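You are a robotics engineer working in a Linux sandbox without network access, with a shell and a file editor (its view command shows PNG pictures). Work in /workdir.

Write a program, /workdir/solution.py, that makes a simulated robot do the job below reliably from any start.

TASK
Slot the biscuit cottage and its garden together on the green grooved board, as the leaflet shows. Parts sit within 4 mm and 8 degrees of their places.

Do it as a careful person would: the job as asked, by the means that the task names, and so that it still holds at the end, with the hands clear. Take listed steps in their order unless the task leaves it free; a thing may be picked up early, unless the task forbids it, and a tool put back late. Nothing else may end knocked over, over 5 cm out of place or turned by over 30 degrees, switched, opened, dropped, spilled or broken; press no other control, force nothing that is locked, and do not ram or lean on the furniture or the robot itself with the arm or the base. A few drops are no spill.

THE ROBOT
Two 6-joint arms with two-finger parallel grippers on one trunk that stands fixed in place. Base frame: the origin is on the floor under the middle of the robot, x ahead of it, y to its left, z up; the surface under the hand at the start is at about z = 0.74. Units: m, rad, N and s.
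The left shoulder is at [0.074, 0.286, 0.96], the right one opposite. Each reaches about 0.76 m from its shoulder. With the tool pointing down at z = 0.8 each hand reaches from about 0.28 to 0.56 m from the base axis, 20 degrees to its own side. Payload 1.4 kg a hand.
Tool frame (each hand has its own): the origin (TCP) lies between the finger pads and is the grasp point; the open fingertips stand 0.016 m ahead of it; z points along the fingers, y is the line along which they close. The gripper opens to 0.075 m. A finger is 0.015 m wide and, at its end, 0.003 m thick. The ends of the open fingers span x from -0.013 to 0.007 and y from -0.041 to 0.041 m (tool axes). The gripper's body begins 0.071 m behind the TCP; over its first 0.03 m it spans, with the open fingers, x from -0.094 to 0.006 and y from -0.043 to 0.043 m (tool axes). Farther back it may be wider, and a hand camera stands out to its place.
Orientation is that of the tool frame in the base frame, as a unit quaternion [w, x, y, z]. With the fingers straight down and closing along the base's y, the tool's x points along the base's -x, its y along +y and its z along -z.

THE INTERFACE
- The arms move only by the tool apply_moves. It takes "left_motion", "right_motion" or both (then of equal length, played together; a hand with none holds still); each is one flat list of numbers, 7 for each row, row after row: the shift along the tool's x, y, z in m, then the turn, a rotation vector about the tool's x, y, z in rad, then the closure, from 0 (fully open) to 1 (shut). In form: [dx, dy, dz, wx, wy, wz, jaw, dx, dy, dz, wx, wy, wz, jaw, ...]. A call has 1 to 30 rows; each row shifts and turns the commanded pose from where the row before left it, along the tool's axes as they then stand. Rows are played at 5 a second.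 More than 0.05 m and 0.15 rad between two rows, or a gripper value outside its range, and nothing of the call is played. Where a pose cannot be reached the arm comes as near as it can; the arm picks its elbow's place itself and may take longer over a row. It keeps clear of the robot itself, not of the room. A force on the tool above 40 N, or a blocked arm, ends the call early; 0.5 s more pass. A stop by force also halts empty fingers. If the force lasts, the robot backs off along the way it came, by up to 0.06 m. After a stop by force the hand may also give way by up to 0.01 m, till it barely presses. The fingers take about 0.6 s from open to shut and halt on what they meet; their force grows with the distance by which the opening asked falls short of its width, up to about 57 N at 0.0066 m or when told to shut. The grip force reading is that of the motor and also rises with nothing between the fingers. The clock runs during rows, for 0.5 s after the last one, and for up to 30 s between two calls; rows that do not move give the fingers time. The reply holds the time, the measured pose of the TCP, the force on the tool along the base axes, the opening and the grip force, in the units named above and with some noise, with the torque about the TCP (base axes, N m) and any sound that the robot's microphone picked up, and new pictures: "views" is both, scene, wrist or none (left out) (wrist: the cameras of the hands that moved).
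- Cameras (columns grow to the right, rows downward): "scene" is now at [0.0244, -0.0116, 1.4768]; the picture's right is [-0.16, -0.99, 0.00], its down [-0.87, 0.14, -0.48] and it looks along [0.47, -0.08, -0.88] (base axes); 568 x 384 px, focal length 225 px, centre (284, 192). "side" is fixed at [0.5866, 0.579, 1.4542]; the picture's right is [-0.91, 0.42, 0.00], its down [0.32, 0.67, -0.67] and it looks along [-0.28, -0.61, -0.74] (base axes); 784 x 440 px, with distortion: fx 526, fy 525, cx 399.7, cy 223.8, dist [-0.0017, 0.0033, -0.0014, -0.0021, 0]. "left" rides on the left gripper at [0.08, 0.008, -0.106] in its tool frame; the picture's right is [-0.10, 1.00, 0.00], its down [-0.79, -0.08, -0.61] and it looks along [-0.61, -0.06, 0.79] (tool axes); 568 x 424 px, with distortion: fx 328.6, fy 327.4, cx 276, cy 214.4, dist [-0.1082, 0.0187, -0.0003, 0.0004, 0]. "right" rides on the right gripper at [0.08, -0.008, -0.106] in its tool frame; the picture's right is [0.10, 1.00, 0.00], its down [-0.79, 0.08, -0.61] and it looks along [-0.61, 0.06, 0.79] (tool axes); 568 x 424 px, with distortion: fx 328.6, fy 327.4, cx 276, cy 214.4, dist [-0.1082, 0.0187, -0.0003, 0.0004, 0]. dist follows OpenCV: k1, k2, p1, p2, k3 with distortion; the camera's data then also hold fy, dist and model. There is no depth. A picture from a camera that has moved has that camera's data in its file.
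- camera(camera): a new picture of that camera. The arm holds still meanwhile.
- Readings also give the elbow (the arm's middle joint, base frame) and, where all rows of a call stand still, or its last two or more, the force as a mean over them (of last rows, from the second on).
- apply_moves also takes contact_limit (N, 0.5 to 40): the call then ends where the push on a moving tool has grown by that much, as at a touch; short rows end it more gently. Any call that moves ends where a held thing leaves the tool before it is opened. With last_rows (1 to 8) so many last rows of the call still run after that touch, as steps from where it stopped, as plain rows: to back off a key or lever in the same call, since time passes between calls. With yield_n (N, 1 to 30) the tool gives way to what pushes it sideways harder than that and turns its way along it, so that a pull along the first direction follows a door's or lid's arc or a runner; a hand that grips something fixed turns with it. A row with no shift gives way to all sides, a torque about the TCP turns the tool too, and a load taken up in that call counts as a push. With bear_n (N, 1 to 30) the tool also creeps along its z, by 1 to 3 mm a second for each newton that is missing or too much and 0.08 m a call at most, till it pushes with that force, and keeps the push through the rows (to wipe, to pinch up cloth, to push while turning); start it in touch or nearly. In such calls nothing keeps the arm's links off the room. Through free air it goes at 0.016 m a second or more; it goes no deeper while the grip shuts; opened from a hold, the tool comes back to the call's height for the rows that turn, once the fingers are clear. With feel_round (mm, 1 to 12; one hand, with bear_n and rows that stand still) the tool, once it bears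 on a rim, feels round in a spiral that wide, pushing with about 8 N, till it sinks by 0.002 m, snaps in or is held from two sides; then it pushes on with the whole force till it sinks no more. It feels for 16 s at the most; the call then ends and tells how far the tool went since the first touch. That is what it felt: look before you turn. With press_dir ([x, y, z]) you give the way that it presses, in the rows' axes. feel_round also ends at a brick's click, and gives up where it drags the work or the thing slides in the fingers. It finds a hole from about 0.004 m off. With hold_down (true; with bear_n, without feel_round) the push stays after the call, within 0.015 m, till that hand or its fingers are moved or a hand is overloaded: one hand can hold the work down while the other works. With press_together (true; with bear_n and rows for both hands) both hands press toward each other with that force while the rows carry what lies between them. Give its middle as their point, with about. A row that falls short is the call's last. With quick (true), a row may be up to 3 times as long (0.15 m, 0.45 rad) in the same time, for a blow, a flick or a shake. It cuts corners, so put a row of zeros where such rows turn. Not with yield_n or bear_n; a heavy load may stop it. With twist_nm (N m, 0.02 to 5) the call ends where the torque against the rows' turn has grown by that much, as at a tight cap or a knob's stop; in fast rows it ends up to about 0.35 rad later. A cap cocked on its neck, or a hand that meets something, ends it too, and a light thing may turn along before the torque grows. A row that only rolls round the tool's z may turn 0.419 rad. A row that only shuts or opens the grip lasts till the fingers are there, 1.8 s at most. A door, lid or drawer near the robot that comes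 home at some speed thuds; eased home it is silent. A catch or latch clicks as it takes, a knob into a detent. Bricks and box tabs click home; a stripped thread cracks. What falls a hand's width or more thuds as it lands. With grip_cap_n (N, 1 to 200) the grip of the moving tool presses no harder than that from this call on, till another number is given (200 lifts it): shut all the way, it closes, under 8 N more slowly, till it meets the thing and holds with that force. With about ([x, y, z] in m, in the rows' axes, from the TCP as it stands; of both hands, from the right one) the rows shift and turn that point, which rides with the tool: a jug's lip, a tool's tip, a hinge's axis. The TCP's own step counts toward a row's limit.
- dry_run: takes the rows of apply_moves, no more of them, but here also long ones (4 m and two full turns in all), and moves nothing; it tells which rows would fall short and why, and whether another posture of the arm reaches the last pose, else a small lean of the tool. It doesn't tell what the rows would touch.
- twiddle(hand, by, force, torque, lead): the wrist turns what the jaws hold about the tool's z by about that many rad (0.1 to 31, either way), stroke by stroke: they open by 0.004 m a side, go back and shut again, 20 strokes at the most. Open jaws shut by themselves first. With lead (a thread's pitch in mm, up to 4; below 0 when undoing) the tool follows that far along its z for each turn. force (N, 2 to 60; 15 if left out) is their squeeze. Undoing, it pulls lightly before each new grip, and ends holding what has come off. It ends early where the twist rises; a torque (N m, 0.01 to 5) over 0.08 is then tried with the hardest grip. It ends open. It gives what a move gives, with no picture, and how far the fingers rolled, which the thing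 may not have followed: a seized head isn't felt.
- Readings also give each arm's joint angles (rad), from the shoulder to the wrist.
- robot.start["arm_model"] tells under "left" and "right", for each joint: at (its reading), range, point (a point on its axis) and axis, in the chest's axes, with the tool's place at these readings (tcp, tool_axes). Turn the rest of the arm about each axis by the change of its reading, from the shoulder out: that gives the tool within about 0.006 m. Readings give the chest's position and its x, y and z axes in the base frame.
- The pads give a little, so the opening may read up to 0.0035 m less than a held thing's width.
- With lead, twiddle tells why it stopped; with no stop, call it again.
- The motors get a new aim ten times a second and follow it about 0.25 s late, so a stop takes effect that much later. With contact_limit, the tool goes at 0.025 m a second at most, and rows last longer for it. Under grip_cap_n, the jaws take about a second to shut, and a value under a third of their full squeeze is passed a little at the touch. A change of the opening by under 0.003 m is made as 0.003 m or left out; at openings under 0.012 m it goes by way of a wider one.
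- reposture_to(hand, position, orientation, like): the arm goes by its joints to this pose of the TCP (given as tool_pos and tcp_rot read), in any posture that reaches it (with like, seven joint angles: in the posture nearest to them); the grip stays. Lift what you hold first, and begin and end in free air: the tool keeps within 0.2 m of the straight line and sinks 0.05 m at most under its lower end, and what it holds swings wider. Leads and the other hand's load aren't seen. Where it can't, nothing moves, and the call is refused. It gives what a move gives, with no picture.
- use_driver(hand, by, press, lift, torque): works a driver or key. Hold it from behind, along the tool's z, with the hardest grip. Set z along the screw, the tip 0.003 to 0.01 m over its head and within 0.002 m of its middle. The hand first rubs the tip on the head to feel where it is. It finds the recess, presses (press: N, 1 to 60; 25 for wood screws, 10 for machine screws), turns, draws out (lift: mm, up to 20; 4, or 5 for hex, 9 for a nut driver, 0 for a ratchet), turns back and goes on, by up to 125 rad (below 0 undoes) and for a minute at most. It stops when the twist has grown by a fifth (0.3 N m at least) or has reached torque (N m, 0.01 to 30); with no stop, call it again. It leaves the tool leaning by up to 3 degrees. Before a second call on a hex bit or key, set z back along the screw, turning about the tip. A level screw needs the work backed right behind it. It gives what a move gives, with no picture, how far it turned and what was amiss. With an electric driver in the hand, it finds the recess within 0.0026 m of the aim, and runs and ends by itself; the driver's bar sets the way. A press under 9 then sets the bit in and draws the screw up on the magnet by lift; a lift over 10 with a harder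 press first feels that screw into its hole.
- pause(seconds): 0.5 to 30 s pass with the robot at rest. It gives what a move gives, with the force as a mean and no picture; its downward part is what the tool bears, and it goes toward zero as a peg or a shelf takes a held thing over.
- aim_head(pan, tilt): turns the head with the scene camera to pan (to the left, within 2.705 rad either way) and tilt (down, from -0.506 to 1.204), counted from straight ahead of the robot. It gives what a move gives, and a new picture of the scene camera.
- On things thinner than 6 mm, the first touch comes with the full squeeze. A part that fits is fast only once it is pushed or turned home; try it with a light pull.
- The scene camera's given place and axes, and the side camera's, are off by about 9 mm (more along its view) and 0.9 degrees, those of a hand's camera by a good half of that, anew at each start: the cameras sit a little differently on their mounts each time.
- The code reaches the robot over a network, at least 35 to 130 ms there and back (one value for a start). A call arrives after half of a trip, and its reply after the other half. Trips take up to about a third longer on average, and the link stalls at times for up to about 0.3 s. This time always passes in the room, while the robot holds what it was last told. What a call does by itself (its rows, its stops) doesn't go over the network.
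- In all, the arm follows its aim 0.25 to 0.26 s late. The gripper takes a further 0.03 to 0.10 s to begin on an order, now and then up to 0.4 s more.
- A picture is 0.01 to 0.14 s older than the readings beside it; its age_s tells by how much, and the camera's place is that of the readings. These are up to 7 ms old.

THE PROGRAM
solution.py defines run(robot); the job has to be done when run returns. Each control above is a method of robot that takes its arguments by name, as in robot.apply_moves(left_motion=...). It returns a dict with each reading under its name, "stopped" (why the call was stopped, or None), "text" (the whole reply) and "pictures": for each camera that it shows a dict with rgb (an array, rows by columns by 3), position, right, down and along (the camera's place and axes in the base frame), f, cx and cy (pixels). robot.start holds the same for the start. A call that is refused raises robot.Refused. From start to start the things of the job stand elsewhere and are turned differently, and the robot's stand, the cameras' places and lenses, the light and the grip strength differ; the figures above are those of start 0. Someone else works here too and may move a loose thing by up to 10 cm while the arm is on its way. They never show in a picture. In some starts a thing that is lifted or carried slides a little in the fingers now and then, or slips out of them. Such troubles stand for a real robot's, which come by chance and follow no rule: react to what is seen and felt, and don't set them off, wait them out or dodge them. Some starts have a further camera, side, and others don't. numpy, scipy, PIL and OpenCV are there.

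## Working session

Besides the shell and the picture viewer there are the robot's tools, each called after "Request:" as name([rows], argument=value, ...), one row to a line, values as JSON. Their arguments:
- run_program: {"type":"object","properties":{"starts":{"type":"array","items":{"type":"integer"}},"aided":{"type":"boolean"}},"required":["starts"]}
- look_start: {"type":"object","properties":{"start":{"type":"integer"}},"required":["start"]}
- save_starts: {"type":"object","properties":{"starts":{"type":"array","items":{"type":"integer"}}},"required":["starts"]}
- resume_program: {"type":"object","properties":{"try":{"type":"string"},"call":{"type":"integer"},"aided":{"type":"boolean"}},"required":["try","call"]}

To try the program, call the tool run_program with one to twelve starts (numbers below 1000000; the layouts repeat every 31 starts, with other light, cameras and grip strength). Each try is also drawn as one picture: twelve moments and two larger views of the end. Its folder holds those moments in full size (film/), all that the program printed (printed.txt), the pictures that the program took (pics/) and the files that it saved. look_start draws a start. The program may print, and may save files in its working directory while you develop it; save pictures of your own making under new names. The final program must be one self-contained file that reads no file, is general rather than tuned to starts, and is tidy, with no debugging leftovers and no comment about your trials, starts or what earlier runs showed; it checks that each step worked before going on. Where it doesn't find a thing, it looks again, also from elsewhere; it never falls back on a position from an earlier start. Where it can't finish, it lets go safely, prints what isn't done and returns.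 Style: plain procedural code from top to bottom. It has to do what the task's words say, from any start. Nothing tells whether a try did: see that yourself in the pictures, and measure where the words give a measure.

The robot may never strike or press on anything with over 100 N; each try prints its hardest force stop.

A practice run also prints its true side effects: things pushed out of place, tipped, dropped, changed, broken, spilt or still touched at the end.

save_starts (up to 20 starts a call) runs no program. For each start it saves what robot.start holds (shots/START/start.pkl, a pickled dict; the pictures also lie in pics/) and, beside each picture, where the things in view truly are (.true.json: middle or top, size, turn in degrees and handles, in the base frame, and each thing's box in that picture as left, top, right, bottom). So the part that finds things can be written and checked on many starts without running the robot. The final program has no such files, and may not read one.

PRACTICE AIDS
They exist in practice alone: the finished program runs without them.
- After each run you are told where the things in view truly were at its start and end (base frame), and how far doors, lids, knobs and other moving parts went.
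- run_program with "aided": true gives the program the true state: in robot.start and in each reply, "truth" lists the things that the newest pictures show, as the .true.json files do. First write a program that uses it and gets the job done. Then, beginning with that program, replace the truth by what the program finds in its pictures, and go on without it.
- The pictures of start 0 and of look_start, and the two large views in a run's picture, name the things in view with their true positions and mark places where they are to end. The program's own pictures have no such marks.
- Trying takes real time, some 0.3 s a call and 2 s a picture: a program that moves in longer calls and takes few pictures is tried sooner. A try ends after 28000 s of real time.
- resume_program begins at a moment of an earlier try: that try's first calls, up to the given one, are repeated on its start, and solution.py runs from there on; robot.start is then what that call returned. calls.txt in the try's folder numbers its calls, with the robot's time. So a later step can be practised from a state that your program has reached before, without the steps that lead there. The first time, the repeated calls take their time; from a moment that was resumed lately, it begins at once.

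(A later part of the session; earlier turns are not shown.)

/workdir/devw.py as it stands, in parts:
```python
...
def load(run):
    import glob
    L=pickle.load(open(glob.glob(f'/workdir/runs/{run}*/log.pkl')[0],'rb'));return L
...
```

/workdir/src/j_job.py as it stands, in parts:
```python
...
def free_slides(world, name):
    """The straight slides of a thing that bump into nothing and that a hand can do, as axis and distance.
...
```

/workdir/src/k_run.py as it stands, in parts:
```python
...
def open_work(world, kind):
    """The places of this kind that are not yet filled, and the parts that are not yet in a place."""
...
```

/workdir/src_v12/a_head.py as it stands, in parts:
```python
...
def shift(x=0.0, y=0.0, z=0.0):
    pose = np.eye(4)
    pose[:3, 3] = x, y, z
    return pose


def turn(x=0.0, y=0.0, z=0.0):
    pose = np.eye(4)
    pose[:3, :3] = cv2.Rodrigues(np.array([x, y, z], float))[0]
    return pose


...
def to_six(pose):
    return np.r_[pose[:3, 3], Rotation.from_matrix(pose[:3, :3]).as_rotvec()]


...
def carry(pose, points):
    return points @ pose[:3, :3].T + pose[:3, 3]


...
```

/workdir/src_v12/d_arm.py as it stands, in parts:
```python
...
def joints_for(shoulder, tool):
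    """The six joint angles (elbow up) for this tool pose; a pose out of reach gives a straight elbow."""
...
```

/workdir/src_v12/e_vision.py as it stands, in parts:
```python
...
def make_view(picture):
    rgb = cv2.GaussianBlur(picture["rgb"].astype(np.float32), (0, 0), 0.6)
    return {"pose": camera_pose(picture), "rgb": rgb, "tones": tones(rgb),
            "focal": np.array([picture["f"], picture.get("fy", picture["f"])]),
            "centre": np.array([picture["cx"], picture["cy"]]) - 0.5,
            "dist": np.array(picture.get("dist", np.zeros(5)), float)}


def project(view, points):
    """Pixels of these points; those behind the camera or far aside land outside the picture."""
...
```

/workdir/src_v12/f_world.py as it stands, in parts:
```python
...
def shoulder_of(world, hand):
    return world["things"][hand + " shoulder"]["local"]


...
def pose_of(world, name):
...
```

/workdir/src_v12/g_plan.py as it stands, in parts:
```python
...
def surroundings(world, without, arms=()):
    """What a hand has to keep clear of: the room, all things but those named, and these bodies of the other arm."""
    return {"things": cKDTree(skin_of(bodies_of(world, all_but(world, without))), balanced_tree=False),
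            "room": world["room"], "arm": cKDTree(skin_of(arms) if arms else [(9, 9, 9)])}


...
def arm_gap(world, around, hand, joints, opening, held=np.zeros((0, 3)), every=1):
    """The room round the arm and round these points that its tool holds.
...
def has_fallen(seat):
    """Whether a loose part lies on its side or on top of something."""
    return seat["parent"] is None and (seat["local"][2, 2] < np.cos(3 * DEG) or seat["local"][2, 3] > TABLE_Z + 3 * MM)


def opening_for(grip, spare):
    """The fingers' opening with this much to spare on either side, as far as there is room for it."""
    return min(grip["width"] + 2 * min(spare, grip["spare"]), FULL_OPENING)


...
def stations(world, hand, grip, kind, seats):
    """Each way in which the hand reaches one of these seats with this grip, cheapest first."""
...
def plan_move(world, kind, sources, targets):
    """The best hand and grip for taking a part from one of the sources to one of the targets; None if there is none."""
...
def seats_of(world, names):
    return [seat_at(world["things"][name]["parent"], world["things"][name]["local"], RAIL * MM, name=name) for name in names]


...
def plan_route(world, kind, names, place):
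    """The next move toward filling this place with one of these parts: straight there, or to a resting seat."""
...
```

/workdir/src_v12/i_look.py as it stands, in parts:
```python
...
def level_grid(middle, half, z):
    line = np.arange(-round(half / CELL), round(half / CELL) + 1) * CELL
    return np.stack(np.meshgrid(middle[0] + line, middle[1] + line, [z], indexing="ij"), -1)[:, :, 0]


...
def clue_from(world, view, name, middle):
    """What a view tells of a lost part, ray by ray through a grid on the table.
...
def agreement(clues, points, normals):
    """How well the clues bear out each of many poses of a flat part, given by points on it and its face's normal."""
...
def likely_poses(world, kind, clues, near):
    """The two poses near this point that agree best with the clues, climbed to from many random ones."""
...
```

View /workdir/v/o1.png

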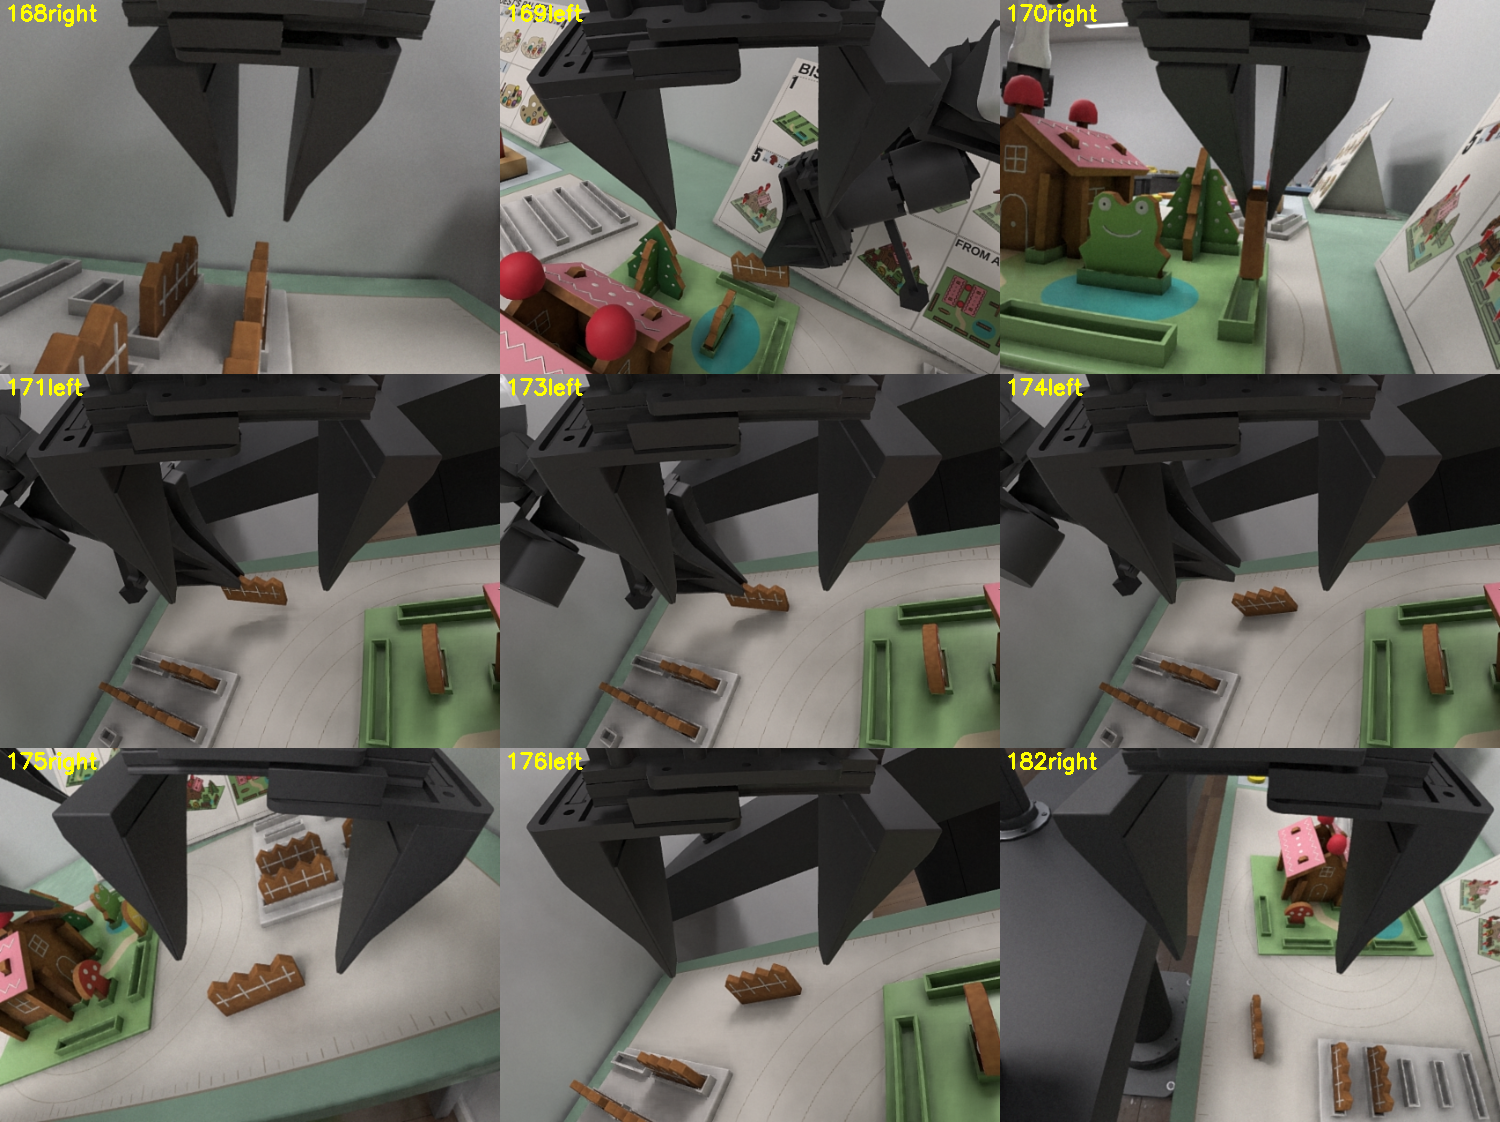

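View /workdir/v/o2.png

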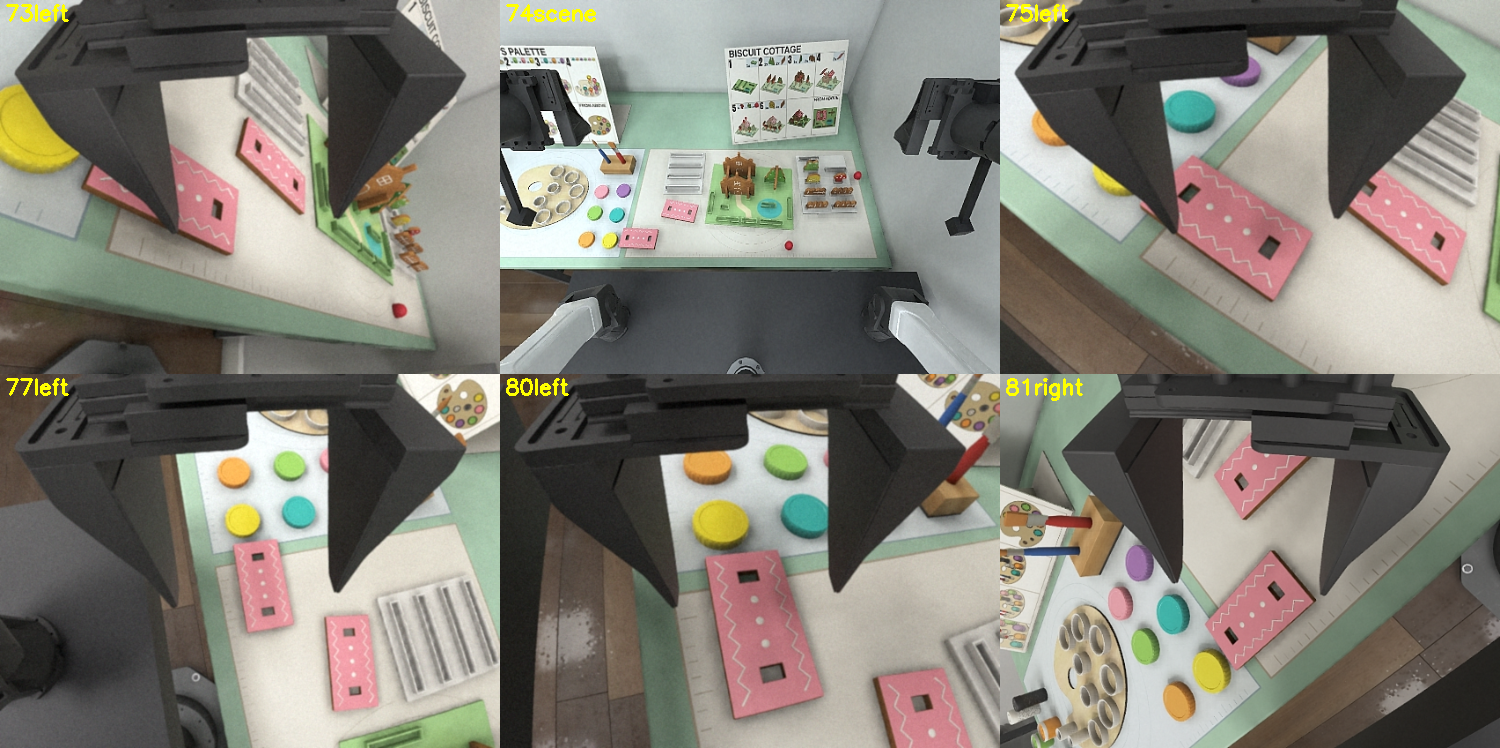

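View /workdir/v/o3.png

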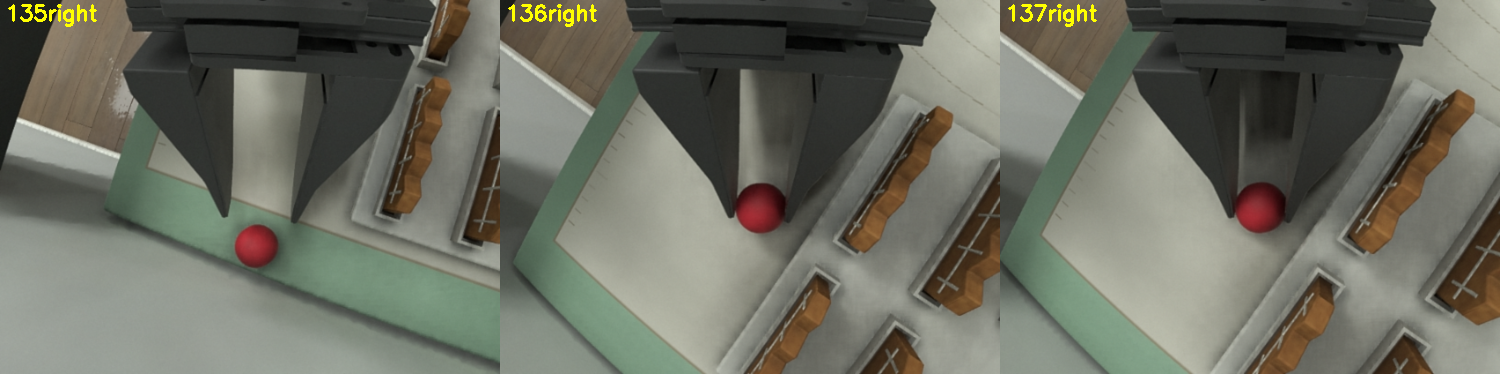

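```bash
cd /workdir; grep -n "PLATES *=" src/*.py; cat > t.py <<'E'
import pickle,sys,time
from core import *
S=pickle.load(open('runs/072_start157/steps.pkl','rb'))
print([(s['call'],s['kind']) for s in S][-6:])
w=[s for s in S if s['call']>=329][0]['world']
print(np.round(w['room'][:7],3), w['corners'])
for n in ('roof 1','roof 2','house rack'): print(n,w['things'][n]['parent'],np.round(to_six(pose_of(w,n)),3),has_fallen(w['things'][n]))
w['failed']=[]
places,names=open_work(w,'roof');src=seats_of(w,names)
t=time.time();p=plan_move(w,'roof',src,src);print('pick',p and p['cost'],time.time()-t)
p=plan_route(w,'roof',names,places[0]);print(p and p['cost'],time.time()-t)
print(list(islice(free_slides(w,names[0]),8)))
around={names[0]:surroundings(w,names)}
for g in GRIPS['roof']:
    st=stations(w,'left',g,'roof',src)
    for s in st[:2]:
        print(np.round(g['tool'][:3,3]*1e3),round(np.degrees(np.arctan2(g['tool'][2,0],-g['tool'][2,2]))),round(s['cost'],2),[round(1e3*arm_gap(w,around[names[0]],'left',joints_for(shoulder_of(w,'left'),T),opening_for(g,8*MM)),1) for T in s['tools']])
E
python3 t.py | head -80
```

```text
src/c_shapes.py:36:PLATES = ("board", *RACK_GROOVES)
[(186, 'pointed tree'), (226, 'gable'), (275, 'gable'), (300, 'roof'), (329, 'roof'), (330, 'cleft tree')]
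[[[-1.    -1.     0.   ]
  [ 2.     1.     0.732]]

 [[-1.    -0.45   0.797]
  [ 0.168  0.45   0.854]]

 [[-1.    -0.05   0.   ]
  [ 0.01   0.05   2.   ]]

 [[-1.    -2.     0.   ]
  [ 2.    -0.44   2.   ]]

 [[ 0.15   0.338  0.   ]
  [ 2.     1.     0.76 ]]

 [[ 0.414  0.363  0.   ]
  [ 2.     1.     0.9  ]]

 [[ 0.602 -0.357  0.   ]
  [ 2.     1.     0.8  ]]] [[ 0.3027866  -0.36644593  0.73998219]
 [ 0.58667645  0.29837175  0.75700889]]
roof 1 board [ 0.458 -0.002  0.821  0.606 -0.017 -0.05 ] False
roof 2 None [ 0.277  0.347  0.741 -0.01   0.022 -1.612] False
house rack None [ 0.503  0.23   0.74   0.     0.    -1.565] False
pick None 0.31851887702941895
None 5.239322900772095
[]
[-25.   0.  15.] -49 0.68 [np.float64(0.0), np.float64(6.8)]
[-11.   0.  15.] -49 0.2 [np.float64(0.0), np.float64(0.0)]
[ 3.  0. 15.] -49 0.0 [np.float64(0.0), np.float64(0.0)]
[-11.   0.  17.] -49 0.2 [np.float64(0.0), np.float64(1.4)]
[-24.   0.  16.] -42 0.0 [np.float64(0.0), np.float64(6.6)]
[-10.   0.  16.] -42 0.0 [np.float64(0.0), np.float64(0.0)]
[ 4.  0. 16.] -42 0.0 [np.float64(0.0), np.float64(0.0)]
[-10.   0.  18.] -42 0.0 [np.float64(0.0), np.float64(1.4)]
[-23.   0.  17.] -35 0.0 [np.float64(0.0), np.float64(6.1)]
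[-9.  0. 17.] -35 0.0 [np.float64(0.0), np.float64(0.0)]
[ 5.  0. 17.] -35 0.0 [np.float64(0.0), np.float64(0.0)]
[-9.  0. 19.] -35 0.0 [np.float64(0.0), np.float64(1.3)]
[-21.   0.  17.] -28 0.0 [np.float64(0.0), np.float64(5.2)]
[-7.  0. 17.] -28 0.0 [np.float64(0.0), np.float64(0.0)]
[ 7.  0. 17.] -28 0.0 [np.float64(0.0), np.float64(0.0)]
[ 7.  0. 17.] -28 0.48 [np.float64(0.0), np.float64(0.8)]
[-7.  0. 19.] -28 0.0 [np.float64(0.0), np.float64(1.3)]
[-19.   0.  17.] -21 0.0 [np.float64(0.0), np.float64(4.0)]
[-19.   0.  17.] -21 0.51 [np.float64(0.0), np.float64(0.0)]
[-5.  0. 17.] -21 0.0 [np.float64(0.0), np.float64(0.0)]
[-5.  0. 17.] -21 0.16 [np.float64(0.0), np.float64(0.0)]
[ 9.  0. 17.] -21 0.0 [np.float64(0.0), np.float64(0.8)]
[ 9.  0. 17.] -21 0.0 [np.float64(0.0), np.float64(0.0)]
[-5.  0. 19.] -21 0.0 [np.float64(0.0), np.float64(1.2)]
[-5.  0. 19.] -21 0.16 [np.float64(0.0), np.float64(1.3)]
[-18.   0.  17.] -14 0.0 [np.float64(0.0), np.float64(0.0)]
[-18.   0.  17.] -14 0.0 [np.float64(0.0), np.float64(2.4)]
[-4.  0. 17.] -14 0.0 [np.float64(0.0), np.float64(0.0)]
[-4.  0. 17.] -14 0.0 [np.float64(0.0), np.float64(0.0)]
[10.  0. 17.] -14 0.0 [np.float64(0.0), np.float64(0.7)]
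[10.  0. 17.] -14 0.0 [np.float64(0.0), np.float64(0.0)]
[-4.  0. 19.] -14 0.0 [np.float64(0.0), np.float64(1.3)]
[-4.  0. 19.] -14 0.0 [np.float64(0.0), np.float64(1.2)]
[-16.   0.  16.] -7 0.0 [np.float64(0.0), np.float64(0.0)]
[-16.   0.  16.] -7 0.0 [np.float64(0.0), np.float64(0.8)]
[-2.  0. 16.] -7 0.0 [np.float64(0.0), np.float64(0.0)]
[-2.  0. 16.] -7 0.0 [np.float64(0.0), np.float64(0.0)]
[12.  0. 16.] -7 0.0 [np.float64(0.0), np.float64(0.6)]
[12.  0. 16.] -7 0.0 [np.float64(0.0), np.float64(0.0)]
[-2.  0. 18.] -7 0.0 [np.float64(0.0), np.float64(1.2)]
[-2.  0. 18.] -7 0.0 [np.float64(0.0), np.float64(1.1)]
[-14.   0.  16.] 0 0.0 [np.float64(0.0), np.float64(0.0)]
[-14.   0.  16.] 0 0.0 [np.float64(0.0), np.float64(0.2)]
[-0.  0. 16.] 0 0.0 [np.float64(0.0), np.float64(0.0)]
[-0.  0. 16.] 0 0.0 [np.float64(0.0), np.float64(0.0)]
[14.  0. 16.] 0 0.0 [np.float64(0.0), np.float64(0.6)]
[14.  0. 16.] 0 0.0 [np.float64(0.0), np.float64(0.0)]
[-0.  0. 17.] 0 0.0 [np.float64(0.0), np.float64(1.1)]
[-0.  0. 17.] 0 0.0 [np.float64(0.0), np.float64(1.1)]
[-12.   0.  16.] 7 0.0 [np.float64(0.0), np.float64(0.0)]
[-12.   0.  16.] 7 0.0 [np.float64(0.0), np.float64(0.0)]
[ 2.  0. 16.] 7 0.0 [np.float64(0.0), np.float64(0.0)]
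```

```bash
cd /workdir; cat > t.py <<'E'
import pickle,sys,time
from core import *
L=pickle.load(open('runs/072_start156/log.pkl','rb'))
def view_of(e):
    w=e.get('after',e['world']);q=dict(e['pic']);q['rgb']=cv2.imdecode(q['rgb'],1);v=make_view(q);v['camera']=e['camera']+' camera';v['pose']=pose_of(w,v['camera']);return w,v
near=np.array([.292,-.205,.751]);clues=[];ims=[]
for n in (182,183,184):
    w,v=view_of(L[n]);c=clue_from(w,v,'fence 2',near);clues.append(c)
    grid=level_grid(near,.24,TABLE_Z);px=project(v,grid.reshape(-1,3)).reshape(*grid.shape[:2],2).astype('f4')
    rgb=cv2.remap(cv2.imdecode(L[n]['pic']['rgb'],1)[...,::-1].copy(),px[...,0],px[...,1],1)
    m=((c['map'][...,0]+1)*127).astype('u1')
    ims.append(np.vstack([cv2.resize(rgb[40:120,40:120],None,fx=5,fy=5,interpolation=0),cv2.resize(np.dstack([m]*3)[40:120,40:120],None,fx=5,fy=5,interpolation=0)]))
    print(np.round(c['eye'],3))
cv2.imwrite('v/o.png',np.hstack(ims))
P=shift(.286,-.201,.74)@turn(z=95*DEG)
pts=carry(P,SKINS['fence'])[None];print(agreement(clues,pts,(P@SHAPES['fence'][0]['frame'])[None,:3,2]))
for c in clues: print(agreement([c],pts,(P@SHAPES['fence'][0]['frame'])[None,:3,2]))
print(likely_poses(w,'fence',clues,near))
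E
python3 t.py; cat src/e_vision.py | sed -n 1,169p
```

```text
[ 0.253 -0.301  1.09 ]
[ 0.199 -0.074  1.016]
[ 0.196 -0.191  1.052]
[-0.65581926]
[-0.20903385]
[-0.2302936]
[-0.21649181]
[]
# ---------------------------------------------------------------- fitting shapes to pictures

LOG_AXES = np.array([[1 / 3, 1, 0.5], [1 / 3, -1, 0.5], [1 / 3, 0, -1]])


def tones(rgb):
    """Log brightness and two log colour ratios; a colour cast only adds to them."""
    return np.log(np.asarray(rgb, np.float32) + 8) @ LOG_AXES.astype(np.float32)


def camera_pose(picture):
    pose = shift(*picture["position"])
    pose[:3, :3] = Rotation.from_matrix(np.c_[picture["right"], picture["down"], picture["along"]]).as_matrix()
    return pose


def make_view(picture):
    rgb = cv2.GaussianBlur(picture["rgb"].astype(np.float32), (0, 0), 0.6)
    return {"pose": camera_pose(picture), "rgb": rgb, "tones": tones(rgb),
            "focal": np.array([picture["f"], picture.get("fy", picture["f"])]),
            "centre": np.array([picture["cx"], picture["cy"]]) - 0.5,
            "dist": np.array(picture.get("dist", np.zeros(5)), float)}


def project(view, points):
    """Pixels of these points; those behind the camera or far aside land outside the picture."""
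    local = carry(inv(view["pose"]), points)
    x, y = np.clip(local[:, :2] / np.maximum(local[:, 2:], 1e-6), -2, 2).T
    k1, k2, p1, p2, k3 = view["dist"]
    r2 = x * x + y * y
    gain = 1 + r2 * (k1 + r2 * (k2 + r2 * k3))
    bent = np.c_[x * gain + 2 * p1 * x * y + p2 * (r2 + 2 * x * x),
                 y * gain + 2 * p2 * x * y + p1 * (r2 + 2 * y * y)]
    return np.where(local[:, 2:] > 0.01, bent * view["focal"] + view["centre"], -1e4)


def rays_through(view, pixels):
    flat = (np.asarray(pixels, float) - view["centre"]) / view["focal"]
    flat = cv2.undistortPoints(flat.reshape(-1, 1, 2), np.eye(3), view["dist"])[:, 0]
    return unit(np.c_[flat, np.ones(len(flat))]) @ view["pose"][:3, :3].T


def in_picture(view, pixels, border):
    size = view["rgb"].shape[1::-1]
    return ((pixels > border) & (pixels < np.array(size) - 1 - border)).all(-1)


def sample(image, pixels):
    pixels = pixels.astype(np.float32)
    return cv2.remap(image, pixels[..., 0], pixels[..., 1], cv2.INTER_LINEAR, borderMode=cv2.BORDER_REPLICATE)


def visible_edges(view, movers, others, coarse=False):
    """Points on the movers' edges that the camera can see, with the change of tone across each."""
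    solids = [(body["pose"], solid) for body in movers for solid in body["solids"]]
    points = np.concatenate([carry(pose, solid["points"]) for pose, solid in solids])
    tangents, normals = (np.concatenate([solid[key] @ pose[:3, :3].T for pose, solid in solids])
                         for key in ("tangents", "normals"))
    eye, bodies = view["pose"][:3, 3], movers + others
    sight = unit(points - eye)
    tangents = tangents + np.cross(normals, sight)
    index = np.flatnonzero(in_picture(view, project(view, points), 3) & (np.abs((normals * sight).sum(1)) < 0.11))
    away = np.linalg.norm(points[index] - eye, axis=1)
    index = index[cast(bodies, eye, sight[index])[0] > away - 0.3 * MM]
    if len(index) == 0:
        return None
    points, tangents = points[index], tangents[index]
    pixels = project(view, points)
    along = project(view, points + tangents * MM) - pixels
    across = unit(along)[:, ::-1] * (1, -1)
    _, paint, normal, _ = cast(bodies, eye, rays_through(view, np.r_[pixels - 1.3 * across, pixels + 1.3 * across]))
    shade = 0.62 + 0.38 * normal[:, 2:]
    before, after = np.split(tones(RGB[paint] * np.maximum(shade, 0.45)), 2)
    step = after - before
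    slant = np.linalg.norm(np.cross(tangents, sight[index]), axis=1)
    contrast = np.linalg.norm(step[:, 1:], axis=1) - 0.08 if coarse else np.linalg.norm(step, axis=1)
    keep = (contrast > 0.12) & (slant > 0.12)
    if keep.sum() < 6:
        return None
    blur = np.hypot(1, 0.4 * MM * view["focal"][0] / np.linalg.norm(points - eye, axis=1))
    return {"points": points[keep], "across": across[keep], "step": step[keep], "blur": blur[keep],
            "weight": np.clip(np.linalg.norm(along[keep], axis=1) / 1.5, 0.15, 1)}


def edge_response(view, edges, pixels, coarse):
    """How well the picture shows each edge (first axis) at these pixels: about 1 for a clean match.

    A coarse search goes mostly by colour, which shadows and parallel creases do not imitate."""
    scale = np.array([0.15 if coarse else 0.67, 1, 1], np.float32)
    across = edges["across"][:, None] * (2.0 if coarse else 1.3)
    seen = (sample(view["tones"], pixels + across) - sample(view["tones"], pixels - across)) * scale
    step = edges["step"] * scale
    match = (seen * step[:, None]).sum(2) / np.maximum((step * step).sum(1), 0.03)[:, None]
    alike = (unit(seen) * unit(step)[:, None]).sum(2)
    return np.maximum(match, 0) * np.maximum(alike, 0) ** (4 if coarse else 2)


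def best_slide(view, edges, span):
    """The shift in the picture (pixels) under which most edges match."""
    edges = {key: value[::len(value) // 500 + 1] for key, value in edges.items()}
    line = np.arange(-span, span + 0.1, 1.5)
    slides = np.stack(np.meshgrid(line, line), -1).reshape(-1, 2)
    match = np.minimum(edge_response(view, edges, project(view, edges["points"])[:, None] + slides, True), 0.6)
    score = (edges["weight"] @ match).reshape(len(line), -1)
    score = cv2.GaussianBlur(score, (0, 0), 0.8).ravel() * (1 - 0.15 * (slides ** 2).sum(1) / span ** 2)
    return slides[score.argmax()]


def find_edges(view, edges, pixels, span):
    """The pixel of each edge in the picture, sought across it, and how clearly it shows."""
    offsets = np.arange(-span - 0.5, span + 0.6, 0.5)
    across = edges["across"][:, None]
    line = pixels[:, None] + offsets[:, None] * across
    match = edge_response(view, edges, line, span > 5) * in_picture(view, line, 2)
    peak = (match >= np.roll(match, 1, 1)) & (match >= np.roll(match, -1, 1))
    peak[:, [0, -1]] = False
    merit = peak * np.sqrt(np.minimum(match, 1.0)) * np.exp(-0.5 * (offsets / span) ** 2)
    rows, best = np.arange(len(line)), merit.argmax(1)
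    clear = np.clip((match[rows, best] * peak[rows, best] - 0.12) / 0.35, 0, 1)
    near = np.arange(-1.5, 1.6, 0.25)
    line = line[rows, best][:, None] + near[:, None] * across
    slope = sample(view["rgb"], line + 0.6 * across) - sample(view["rgb"], line - 0.6 * across)
    slope = np.maximum((slope * unit(slope[:, 4:9].sum(1))[:, None]).sum(2), 0)
    top = np.maximum(slope - 0.7 * slope.max(1, keepdims=True), 0) + 1e-9
    return (line * top[..., None]).sum(1) / top.sum(1)[:, None], clear


def pixel_rates(view, points, across, frame):
    """How far each edge point moves across its edge (pixels) as its body moves in this frame."""
    pixels = project(view, points)
    pull = np.stack([((project(view, points + d) - pixels) * across).sum(1) for d in np.eye(3) * 1e-5], 1) / 1e-5
    return np.c_[pull, np.cross(points - frame[:3, 3], pull)] @ np.kron(np.eye(2), frame[:3, :3])


def fit(view, movers, others, frame, prior):
    """The small motion, in frame, that brings the movers onto the picture.

    prior is the covariance of that motion. Returns it with the covariance that is left, the share
    of the edges that then match and their number; None where the movers are out of sight."""
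    edges = visible_edges(view, movers, others)
    if edges is None:
        return None
    rates = pixel_rates(view, edges["points"], edges["across"], frame)
    doubt = 3 * np.sqrt(np.percentile(((rates @ prior) * rates).sum(1), 80))
    spans = [span for span in (30, 20, 12, 8, 4) if span < 1.5 * doubt] + [3, 2.5]
    stiffness, six = np.linalg.inv(prior), np.zeros(6)
    for span in [None] * int(doubt > 10) + spans:
        motion = frame @ from_six(six) @ inv(frame)
        moved = [dict(body, pose=motion @ body["pose"]) for body in movers]
        edges = visible_edges(view, moved, others, span is None or span > 5) or visible_edges(view, moved, others)
        if edges is None:
            return None
        pixels = project(view, edges["points"])
        if span is None:
            found, clear, width = pixels + best_slide(view, edges, min(doubt, 48)), np.full(len(pixels), 0.1), 50
        else:
            (found, clear), width = find_edges(view, edges, pixels, span), np.maximum(span / 2, edges["blur"])
        home = carry(inv(motion), edges["points"])
        for _ in range(4):
            points = carry(frame @ from_six(six) @ inv(frame), home)
            miss = ((found - project(view, points)) * edges["across"]).sum(1)
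            rates = pixel_rates(view, points, edges["across"], frame @ from_six(six))
            weight = edges["weight"] * clear / (edges["blur"] * (1 + (miss / width) ** 2)) ** 2
            normal = rates.T @ (rates * weight[:, None]) + stiffness
            six = six + np.linalg.solve(normal, rates.T @ (weight * miss) - stiffness @ six)
    share = edges["weight"] @ ((np.abs(miss) < 1.05 * edges["blur"]) * (clear > 0.2)) / edges["weight"].sum()
    return {"six": six, "cov": np.linalg.inv(normal), "share": share, "count": edges["weight"].sum()}
```

View /workdir/v/o.png

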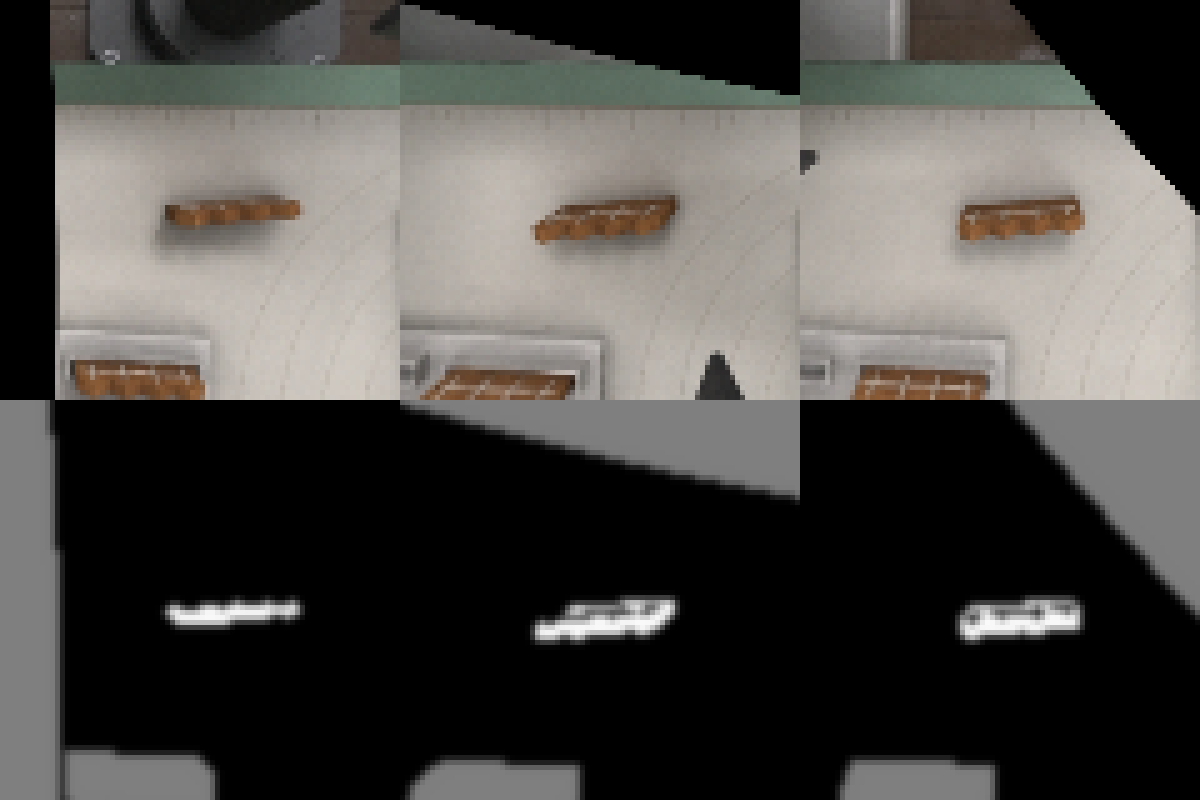

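```bash
cd /workdir; cat src/b_solids.py | sed -n 1,40p; cat src/c_shapes.py; sed -n 95,203p src/f_world.py
```

```text
# ---------------------------------------------------------------- solids

PAINTS = {
    "mat": (215, 210, 200), "rack": (205, 204, 200), "lawn": (140, 185, 115),
    "rail": (165, 215, 135), "pond": (65, 175, 170), "path": (230, 212, 175),
    "biscuit": (170, 105, 55), "leaf": (115, 160, 60), "fir": (45, 105, 60),
    "red": (190, 45, 45), "yellow": (205, 175, 55), "pink": (228, 140, 155),
    "finger": (55, 55, 55),
}
PAINT = {name: i for i, name in enumerate(PAINTS)}
RGB = np.array(list(PAINTS.values()), float)
UPRIGHT = turn(x=90 * DEG)


def rectangle(x, y, length, width):
    return np.array([(-1, -1), (1, -1), (1, 1), (-1, 1)]) * (length / 2, width / 2) + (x, y)


def ellipse(x, y, a, b, count=36):
    angle = np.arange(count) * 2 * np.pi / count
    return np.c_[x + a * np.cos(angle), y + b * np.sin(angle)]


def mirrored(half):
    """The whole outline from its right half, listed from the foot to the top."""
    half = np.array(half, float)
    return np.r_[half, half[half[:, 0] > 0][::-1] * (-1, 1)]


def spaced(a, b, step):
    count = max(1, round(np.linalg.norm(b - a) / step))
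    return a + (b - a) * ((np.arange(count)[:, None] + 0.5) / count)


def within_outline(a, b, uv):
    u, v = uv[:, :1], uv[:, 1:2]
    slope = (b[:, 0] - a[:, 0]) / (b[:, 1] - a[:, 1] + 1e-15)
    crossed = ((a[:, 1] > v) != (b[:, 1] > v)) & (u < a[:, 0] + (v - a[:, 1]) * slope)
    return crossed.sum(1) % 2 == 1

# ---------------------------------------------------------------- the kit (mm)
# A standing biscuit has x along it, y through it and z up from the middle of its foot.

LAWN_TOP, RACK_TOP, RAIL = 5, 8, 9
SLOPE = np.arctan2(38, 56)
SLOPE_FRAME = shift(z=100 * MM) @ turn(y=SLOPE) @ shift(x=42.5 * MM)
TAB = carry(SLOPE_FRAME, np.array([(7, 0, 0), (7, 0, 9), (4, 0, 13), (-4, 0, 13), (-7, 0, 9), (-7, 0, 0)]) * MM)
TIERS = [(34, 0), (34, 10), (36, 18), (23, 36), (29, 36), (17, 58), (21.5, 58)]
HALF_OUTLINES = {
    "wall": [(54, 0), (54, 60), (41.6, 60), (39.6, 57), (39.6, 30.5), (30.4, 30.5), (30.4, 57), (28.4, 60)],
    "gable": [(27, 0), (27, 11), (31.4, 17), (31.4, 31), (40.6, 31), (40.6, 17), (45, 11), (45, 0), (56, 0), (56, 62),
              *(TAB[:, ::2] / MM), (3.8, 97.4), (3.8, 115.5), (2.3, 118)],
    "cleft tree": TIERS + [(13, 72), (6.6, 72), (4.6, 69), (4.6, 38)],
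    "pointed tree": [(4.6, 39), (4.6, 17), (9, 11), (9, 0)] + TIERS + [(0, 90)],
    "toadstool": [(11, 0), (11, 10), (9, 24), (22, 24), (20.3, 33.2), (15.6, 41), (8.4, 46.2), (0, 48)],
    "frog": [(22, 0), (22, 11), (27, 19.5), (19, 26.5), (21, 38.5), (18.5, 50), (14, 54), (8.5, 53.5), (4, 48.5),
             (0, 47.5)],
    "gate": [(22, 0), (22, 30), (20.3, 36.1), (15.6, 41.3), (8.4, 44.8), (0, 46)],
    "fence": [(34, 0), (34, 30), (25.5, 38), (17, 30), (8.5, 38), (0, 30)],
}
GUMDROP = np.array([(12.2, 0), (12.1, 5), (11.7, 10), (10.5, 14.5), (8.7, 18.5), (5, 21.2), (1, 22)])
ICING = {"cleft tree": "leaf", "pointed tree": "fir", "toadstool": "red", "frog": "leaf", "gate": "yellow"}
GROOVE_LENGTH = {"wall": 115.1, "gable": 119.2, "cleft tree": 75.2, "pointed tree": 75.2, "toadstool": 29.2,
                 "frog": 51.3, "gate": 51.3, "fence": 75.2}

# Kind, x, y and heading in degrees of each groove.
BOARD_GROOVES = [("cleft tree", 82, 55.5, 0), ("wall", -81, 35.5, 90), ("wall", -9, 35.5, 90),
                 ("toadstool", -85, -52.5, 0), ("frog", 62, -34.5, 0), ("gate", 0, -91.5, 0),
                 ("fence", -132, -39.5, 90), ("fence", 132, -39.5, 90), ("fence", -72, -91.5, 0), ("fence", 72, -91.5, 0)]
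RACK_GROOVES = {
    "house rack": [("wall", 0, -63, 0), ("wall", 0, -21, 0), ("gable", 0, 21, 0), ("gable", 0, 63, 0)],
    "garden rack": [("fence", -46, -90, 0), ("fence", 46, -90, 0), ("fence", -46, -45, 0), ("fence", 46, -45, 0),
                    ("gate", -46, 0, 0), ("toadstool", 46, 0, 0), ("frog", -46, 45, 0), ("cleft tree", 46, 45, 0),
                    ("pointed tree", -46, 90, 0)],
}
PLATES = ("board", *RACK_GROOVES)
PATH = [(-54, -5.5), (-45.7, -43.6), (-14.2, -65.1), (-8.6, -95), (9.9, -93), (2.3, -54.6), (-30, -32.6), (-36.6, -1.7)]


def spot(x, y, z, heading):
    return shift(x * MM, y * MM, z * MM) @ turn(z=heading * DEG)


def grooved_plate(length, width, top, grooves, paint, rail_paint):
    return [prism([rectangle(0, 0, length, width)], 0, top, paint, paint, step=4)] + [
        prism([rectangle(0, 0, GROOVE_LENGTH[kind], 14.7)], 0, RAIL, rail_paint, paint, spot(x, y, top, heading), 4)
        for kind, x, y, heading in grooves]


SHAPES = {kind: [prism([mirrored(half)], -4, 4, ICING.get(kind, "biscuit"), "biscuit", UPRIGHT, 2.5)]
          for kind, half in HALF_OUTLINES.items()}
SHAPES["roof"] = [prism([rectangle(0, 0, 112, 58), rectangle(-35, 0, 10, 15.6)[::-1], rectangle(35, 0, 10, 15.6)[::-1]],
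                        0, 8, "pink", "biscuit")]
SHAPES["gumdrop"] = [dome(GUMDROP, "red")]
SHAPES["house rack"] = grooved_plate(132, 160, RACK_TOP, RACK_GROOVES["house rack"], "rack", "rack")
SHAPES["garden rack"] = grooved_plate(182, 216, RACK_TOP, RACK_GROOVES["garden rack"], "rack", "rack")
SHAPES["board"] = grooved_plate(290, 215, LAWN_TOP, BOARD_GROOVES, "lawn", "rail") + [
    prism([ellipse(65.4, -43.5, 42.2, 33.5, 60)], LAWN_TOP, LAWN_TOP + 0.05, "pond", "pond"),
    prism([PATH], LAWN_TOP, LAWN_TOP + 0.05, "path", "path")]
SKINS = {kind: np.concatenate([solid["skin"] for solid in solids]) for kind, solids in SHAPES.items()}

# Where the parts belong in the board's frame, and the order of the leaflet's steps.
HOUSE = spot(-45, 35.5, LAWN_TOP, 0)
PLACES = {kind: [spot(x, y, LAWN_TOP, heading) for k, x, y, heading in BOARD_GROOVES if k == kind]
          for kind, *_ in BOARD_GROOVES}
PLACES["pointed tree"] = [PLACES["cleft tree"][0] @ turn(z=90 * DEG)]
PLACES["gable"] = [HOUSE @ shift(y=y * MM) for y in (-35, 35)]
PLACES["roof"] = [HOUSE @ turn(z=side) @ SLOPE_FRAME @ turn(z=90 * DEG) for side in (0, np.pi)]
PLACES["gumdrop"] = [gable @ shift(z=108.5 * MM) for gable in PLACES["gable"]]
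COVERED = ("cleft tree", "wall", "gable")
ORDER = ["cleft tree", "wall", "pointed tree", "gable", "roof", "toadstool", "frog", "gumdrop", "gate", "fence"]


        rates = rates_of(world, hand, pose_of(world, hand))[:3]
        both = world["cov"] @ rates.T
        world["cov"] -= both @ np.linalg.solve(rates @ both + np.eye(3) * TOOL_ERROR ** 2, both.T)
    return world


def pose_of(world, name):
    if name is None:
        return np.eye(4)
    if name in HANDS:
        return links_at(shoulder_of(world, name), true_joints(world, name))[-1]
    thing = world["things"][name]
    return pose_of(world, thing["parent"]) @ thing["local"]


def rates_of(world, name, frame):
    """How a thing moves, in this frame, with each of the filter's unknowns."""
    rates = np.zeros((6, len(world["cov"])))
    while name in world["things"]:
        rates[:, world["slots"][name]] = adjoint(inv(frame) @ pose_of(world, name))
        name = world["things"][name]["parent"]
    if name in HANDS:
        links = links_at(shoulder_of(world, name), true_joints(world, name))
        rates[:, world["slots"][name + " shoulder"]] = adjoint(inv(frame) @ shoulder_of(world, name))
        screws = np.transpose([adjoint(inv(frame) @ link)[:, 3 + axis] for link, axis in zip(links, JOINT_AXES)])
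        rates[:, world["slots"][name + " error"]] = rates[:, world["slots"][name + " play"]] = screws
    return rates


def children(world, parent):
    return [name for name, thing in world["things"].items() if thing["parent"] == parent and thing["kind"]]


def bodies_of(world, names):
    return [{"pose": pose_of(world, name), "solids": SHAPES[world["things"][name]["kind"]]} for name in names]


def all_but(world, names):
    return [name for name, thing in world["things"].items() if thing["kind"] and name not in names]


def arm_now(world, hand):
    return arm_bodies(shoulder_of(world, hand), true_joints(world, hand), world["reading"][hand + "_grip_width"] + MM)


def occluders(world, camera, names):
    """Everything but these things that may stand in the camera's way."""
    bodies = bodies_of(world, all_but(world, names))
    for hand in HANDS:
        bodies += arm_now(world, hand)[:3 if camera == hand + " camera" else None]
    return bodies


def own_axes(world, name, cov):
    """A covariance in a thing's own axes, from one given at the tool that holds it, or else in the room's axes."""
    parent, pose = world["things"][name]["parent"], pose_of(world, name)
    turned = adjoint(inv(pose) @ (pose_of(world, parent) if parent in HANDS else shift(*pose[:3, 3])))
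    return turned @ cov @ turned.T


def showing(world, name):
    """What a thing is known by: itself and what stands on it, but a white rack on the white mat by its parts alone."""
    return [name] * (name not in RACK_GROOVES) + children(world, name) or [name]


def track(world, view, name, slacks=()):
    """Matches a thing to the picture and, if it fits, learns from that.

    Each slack is a way in which the thing may have been displaced; one is taken only if it fits far
    better, and none for a biscuit seen edge on. Returns the share of edges that match, or None where
    the thing is out of sight."""
    view["pose"], frame, group = pose_of(world, view["camera"]), pose_of(world, name), showing(world, name)
    movers, others = bodies_of(world, group), occluders(world, view["camera"], group)
    rates = rates_of(world, name, frame) - rates_of(world, view["camera"], frame)
    sight = carry(inv(frame), view["pose"][:3, 3])
    known = rates @ world["cov"] @ rates.T + FIT_ERROR
    known[:3, :3] += np.outer(sight, sight) * SIZE_ERROR ** 2
    if world["things"][name]["kind"] in HALF_OUTLINES and abs(unit(sight)[1]) < 0.3:
        known, slacks = known + EDGE_ON_ERROR, ()
    best = None
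    for slack, enough in zip([np.zeros((6, 6))] + [own_axes(world, name, slack) for slack in slacks], ENOUGH):
        result = fit(view, movers, others, frame, known + slack)
        if result and (best is None or result["share"] > CLEARLY_BETTER * best["share"]):
            best = dict(result, slack=slack)
        if best and best["share"] > enough:
            break
    if best is None or best["count"] < 12:
        return None
    if best["share"] >= GOOD_SHARE:
        loosen(world, name, best["slack"])
        prior = known + best["slack"]
        gain = world["cov"] @ rates.T @ np.linalg.inv(prior)
        world["cov"] -= gain @ (prior - best["cov"]) @ gain.T
        change = gain @ best["six"]
        for key, slot in world["slots"].items():
            if key in world["bias"]:
                world["bias"][key] += change[slot]
            elif key in world["things"]:
                thing = world["things"][key]
                thing["local"] = thing["local"] @ from_six(change[slot] * (1, 1, 1, 1, 1, thing["kind"] != "gumdrop"))
    return best["share"]


def put_rack(world, rack, pose, cov):
    put(world, rack, rack, None, pose, cov)
    for number, (kind, x, y, heading) in enumerate(RACK_GROOVES[rack]):
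        put(world, f"{kind} {number + 1}", kind, rack, spot(x, y, RACK_TOP, heading), GROOVE_PLAY)
```

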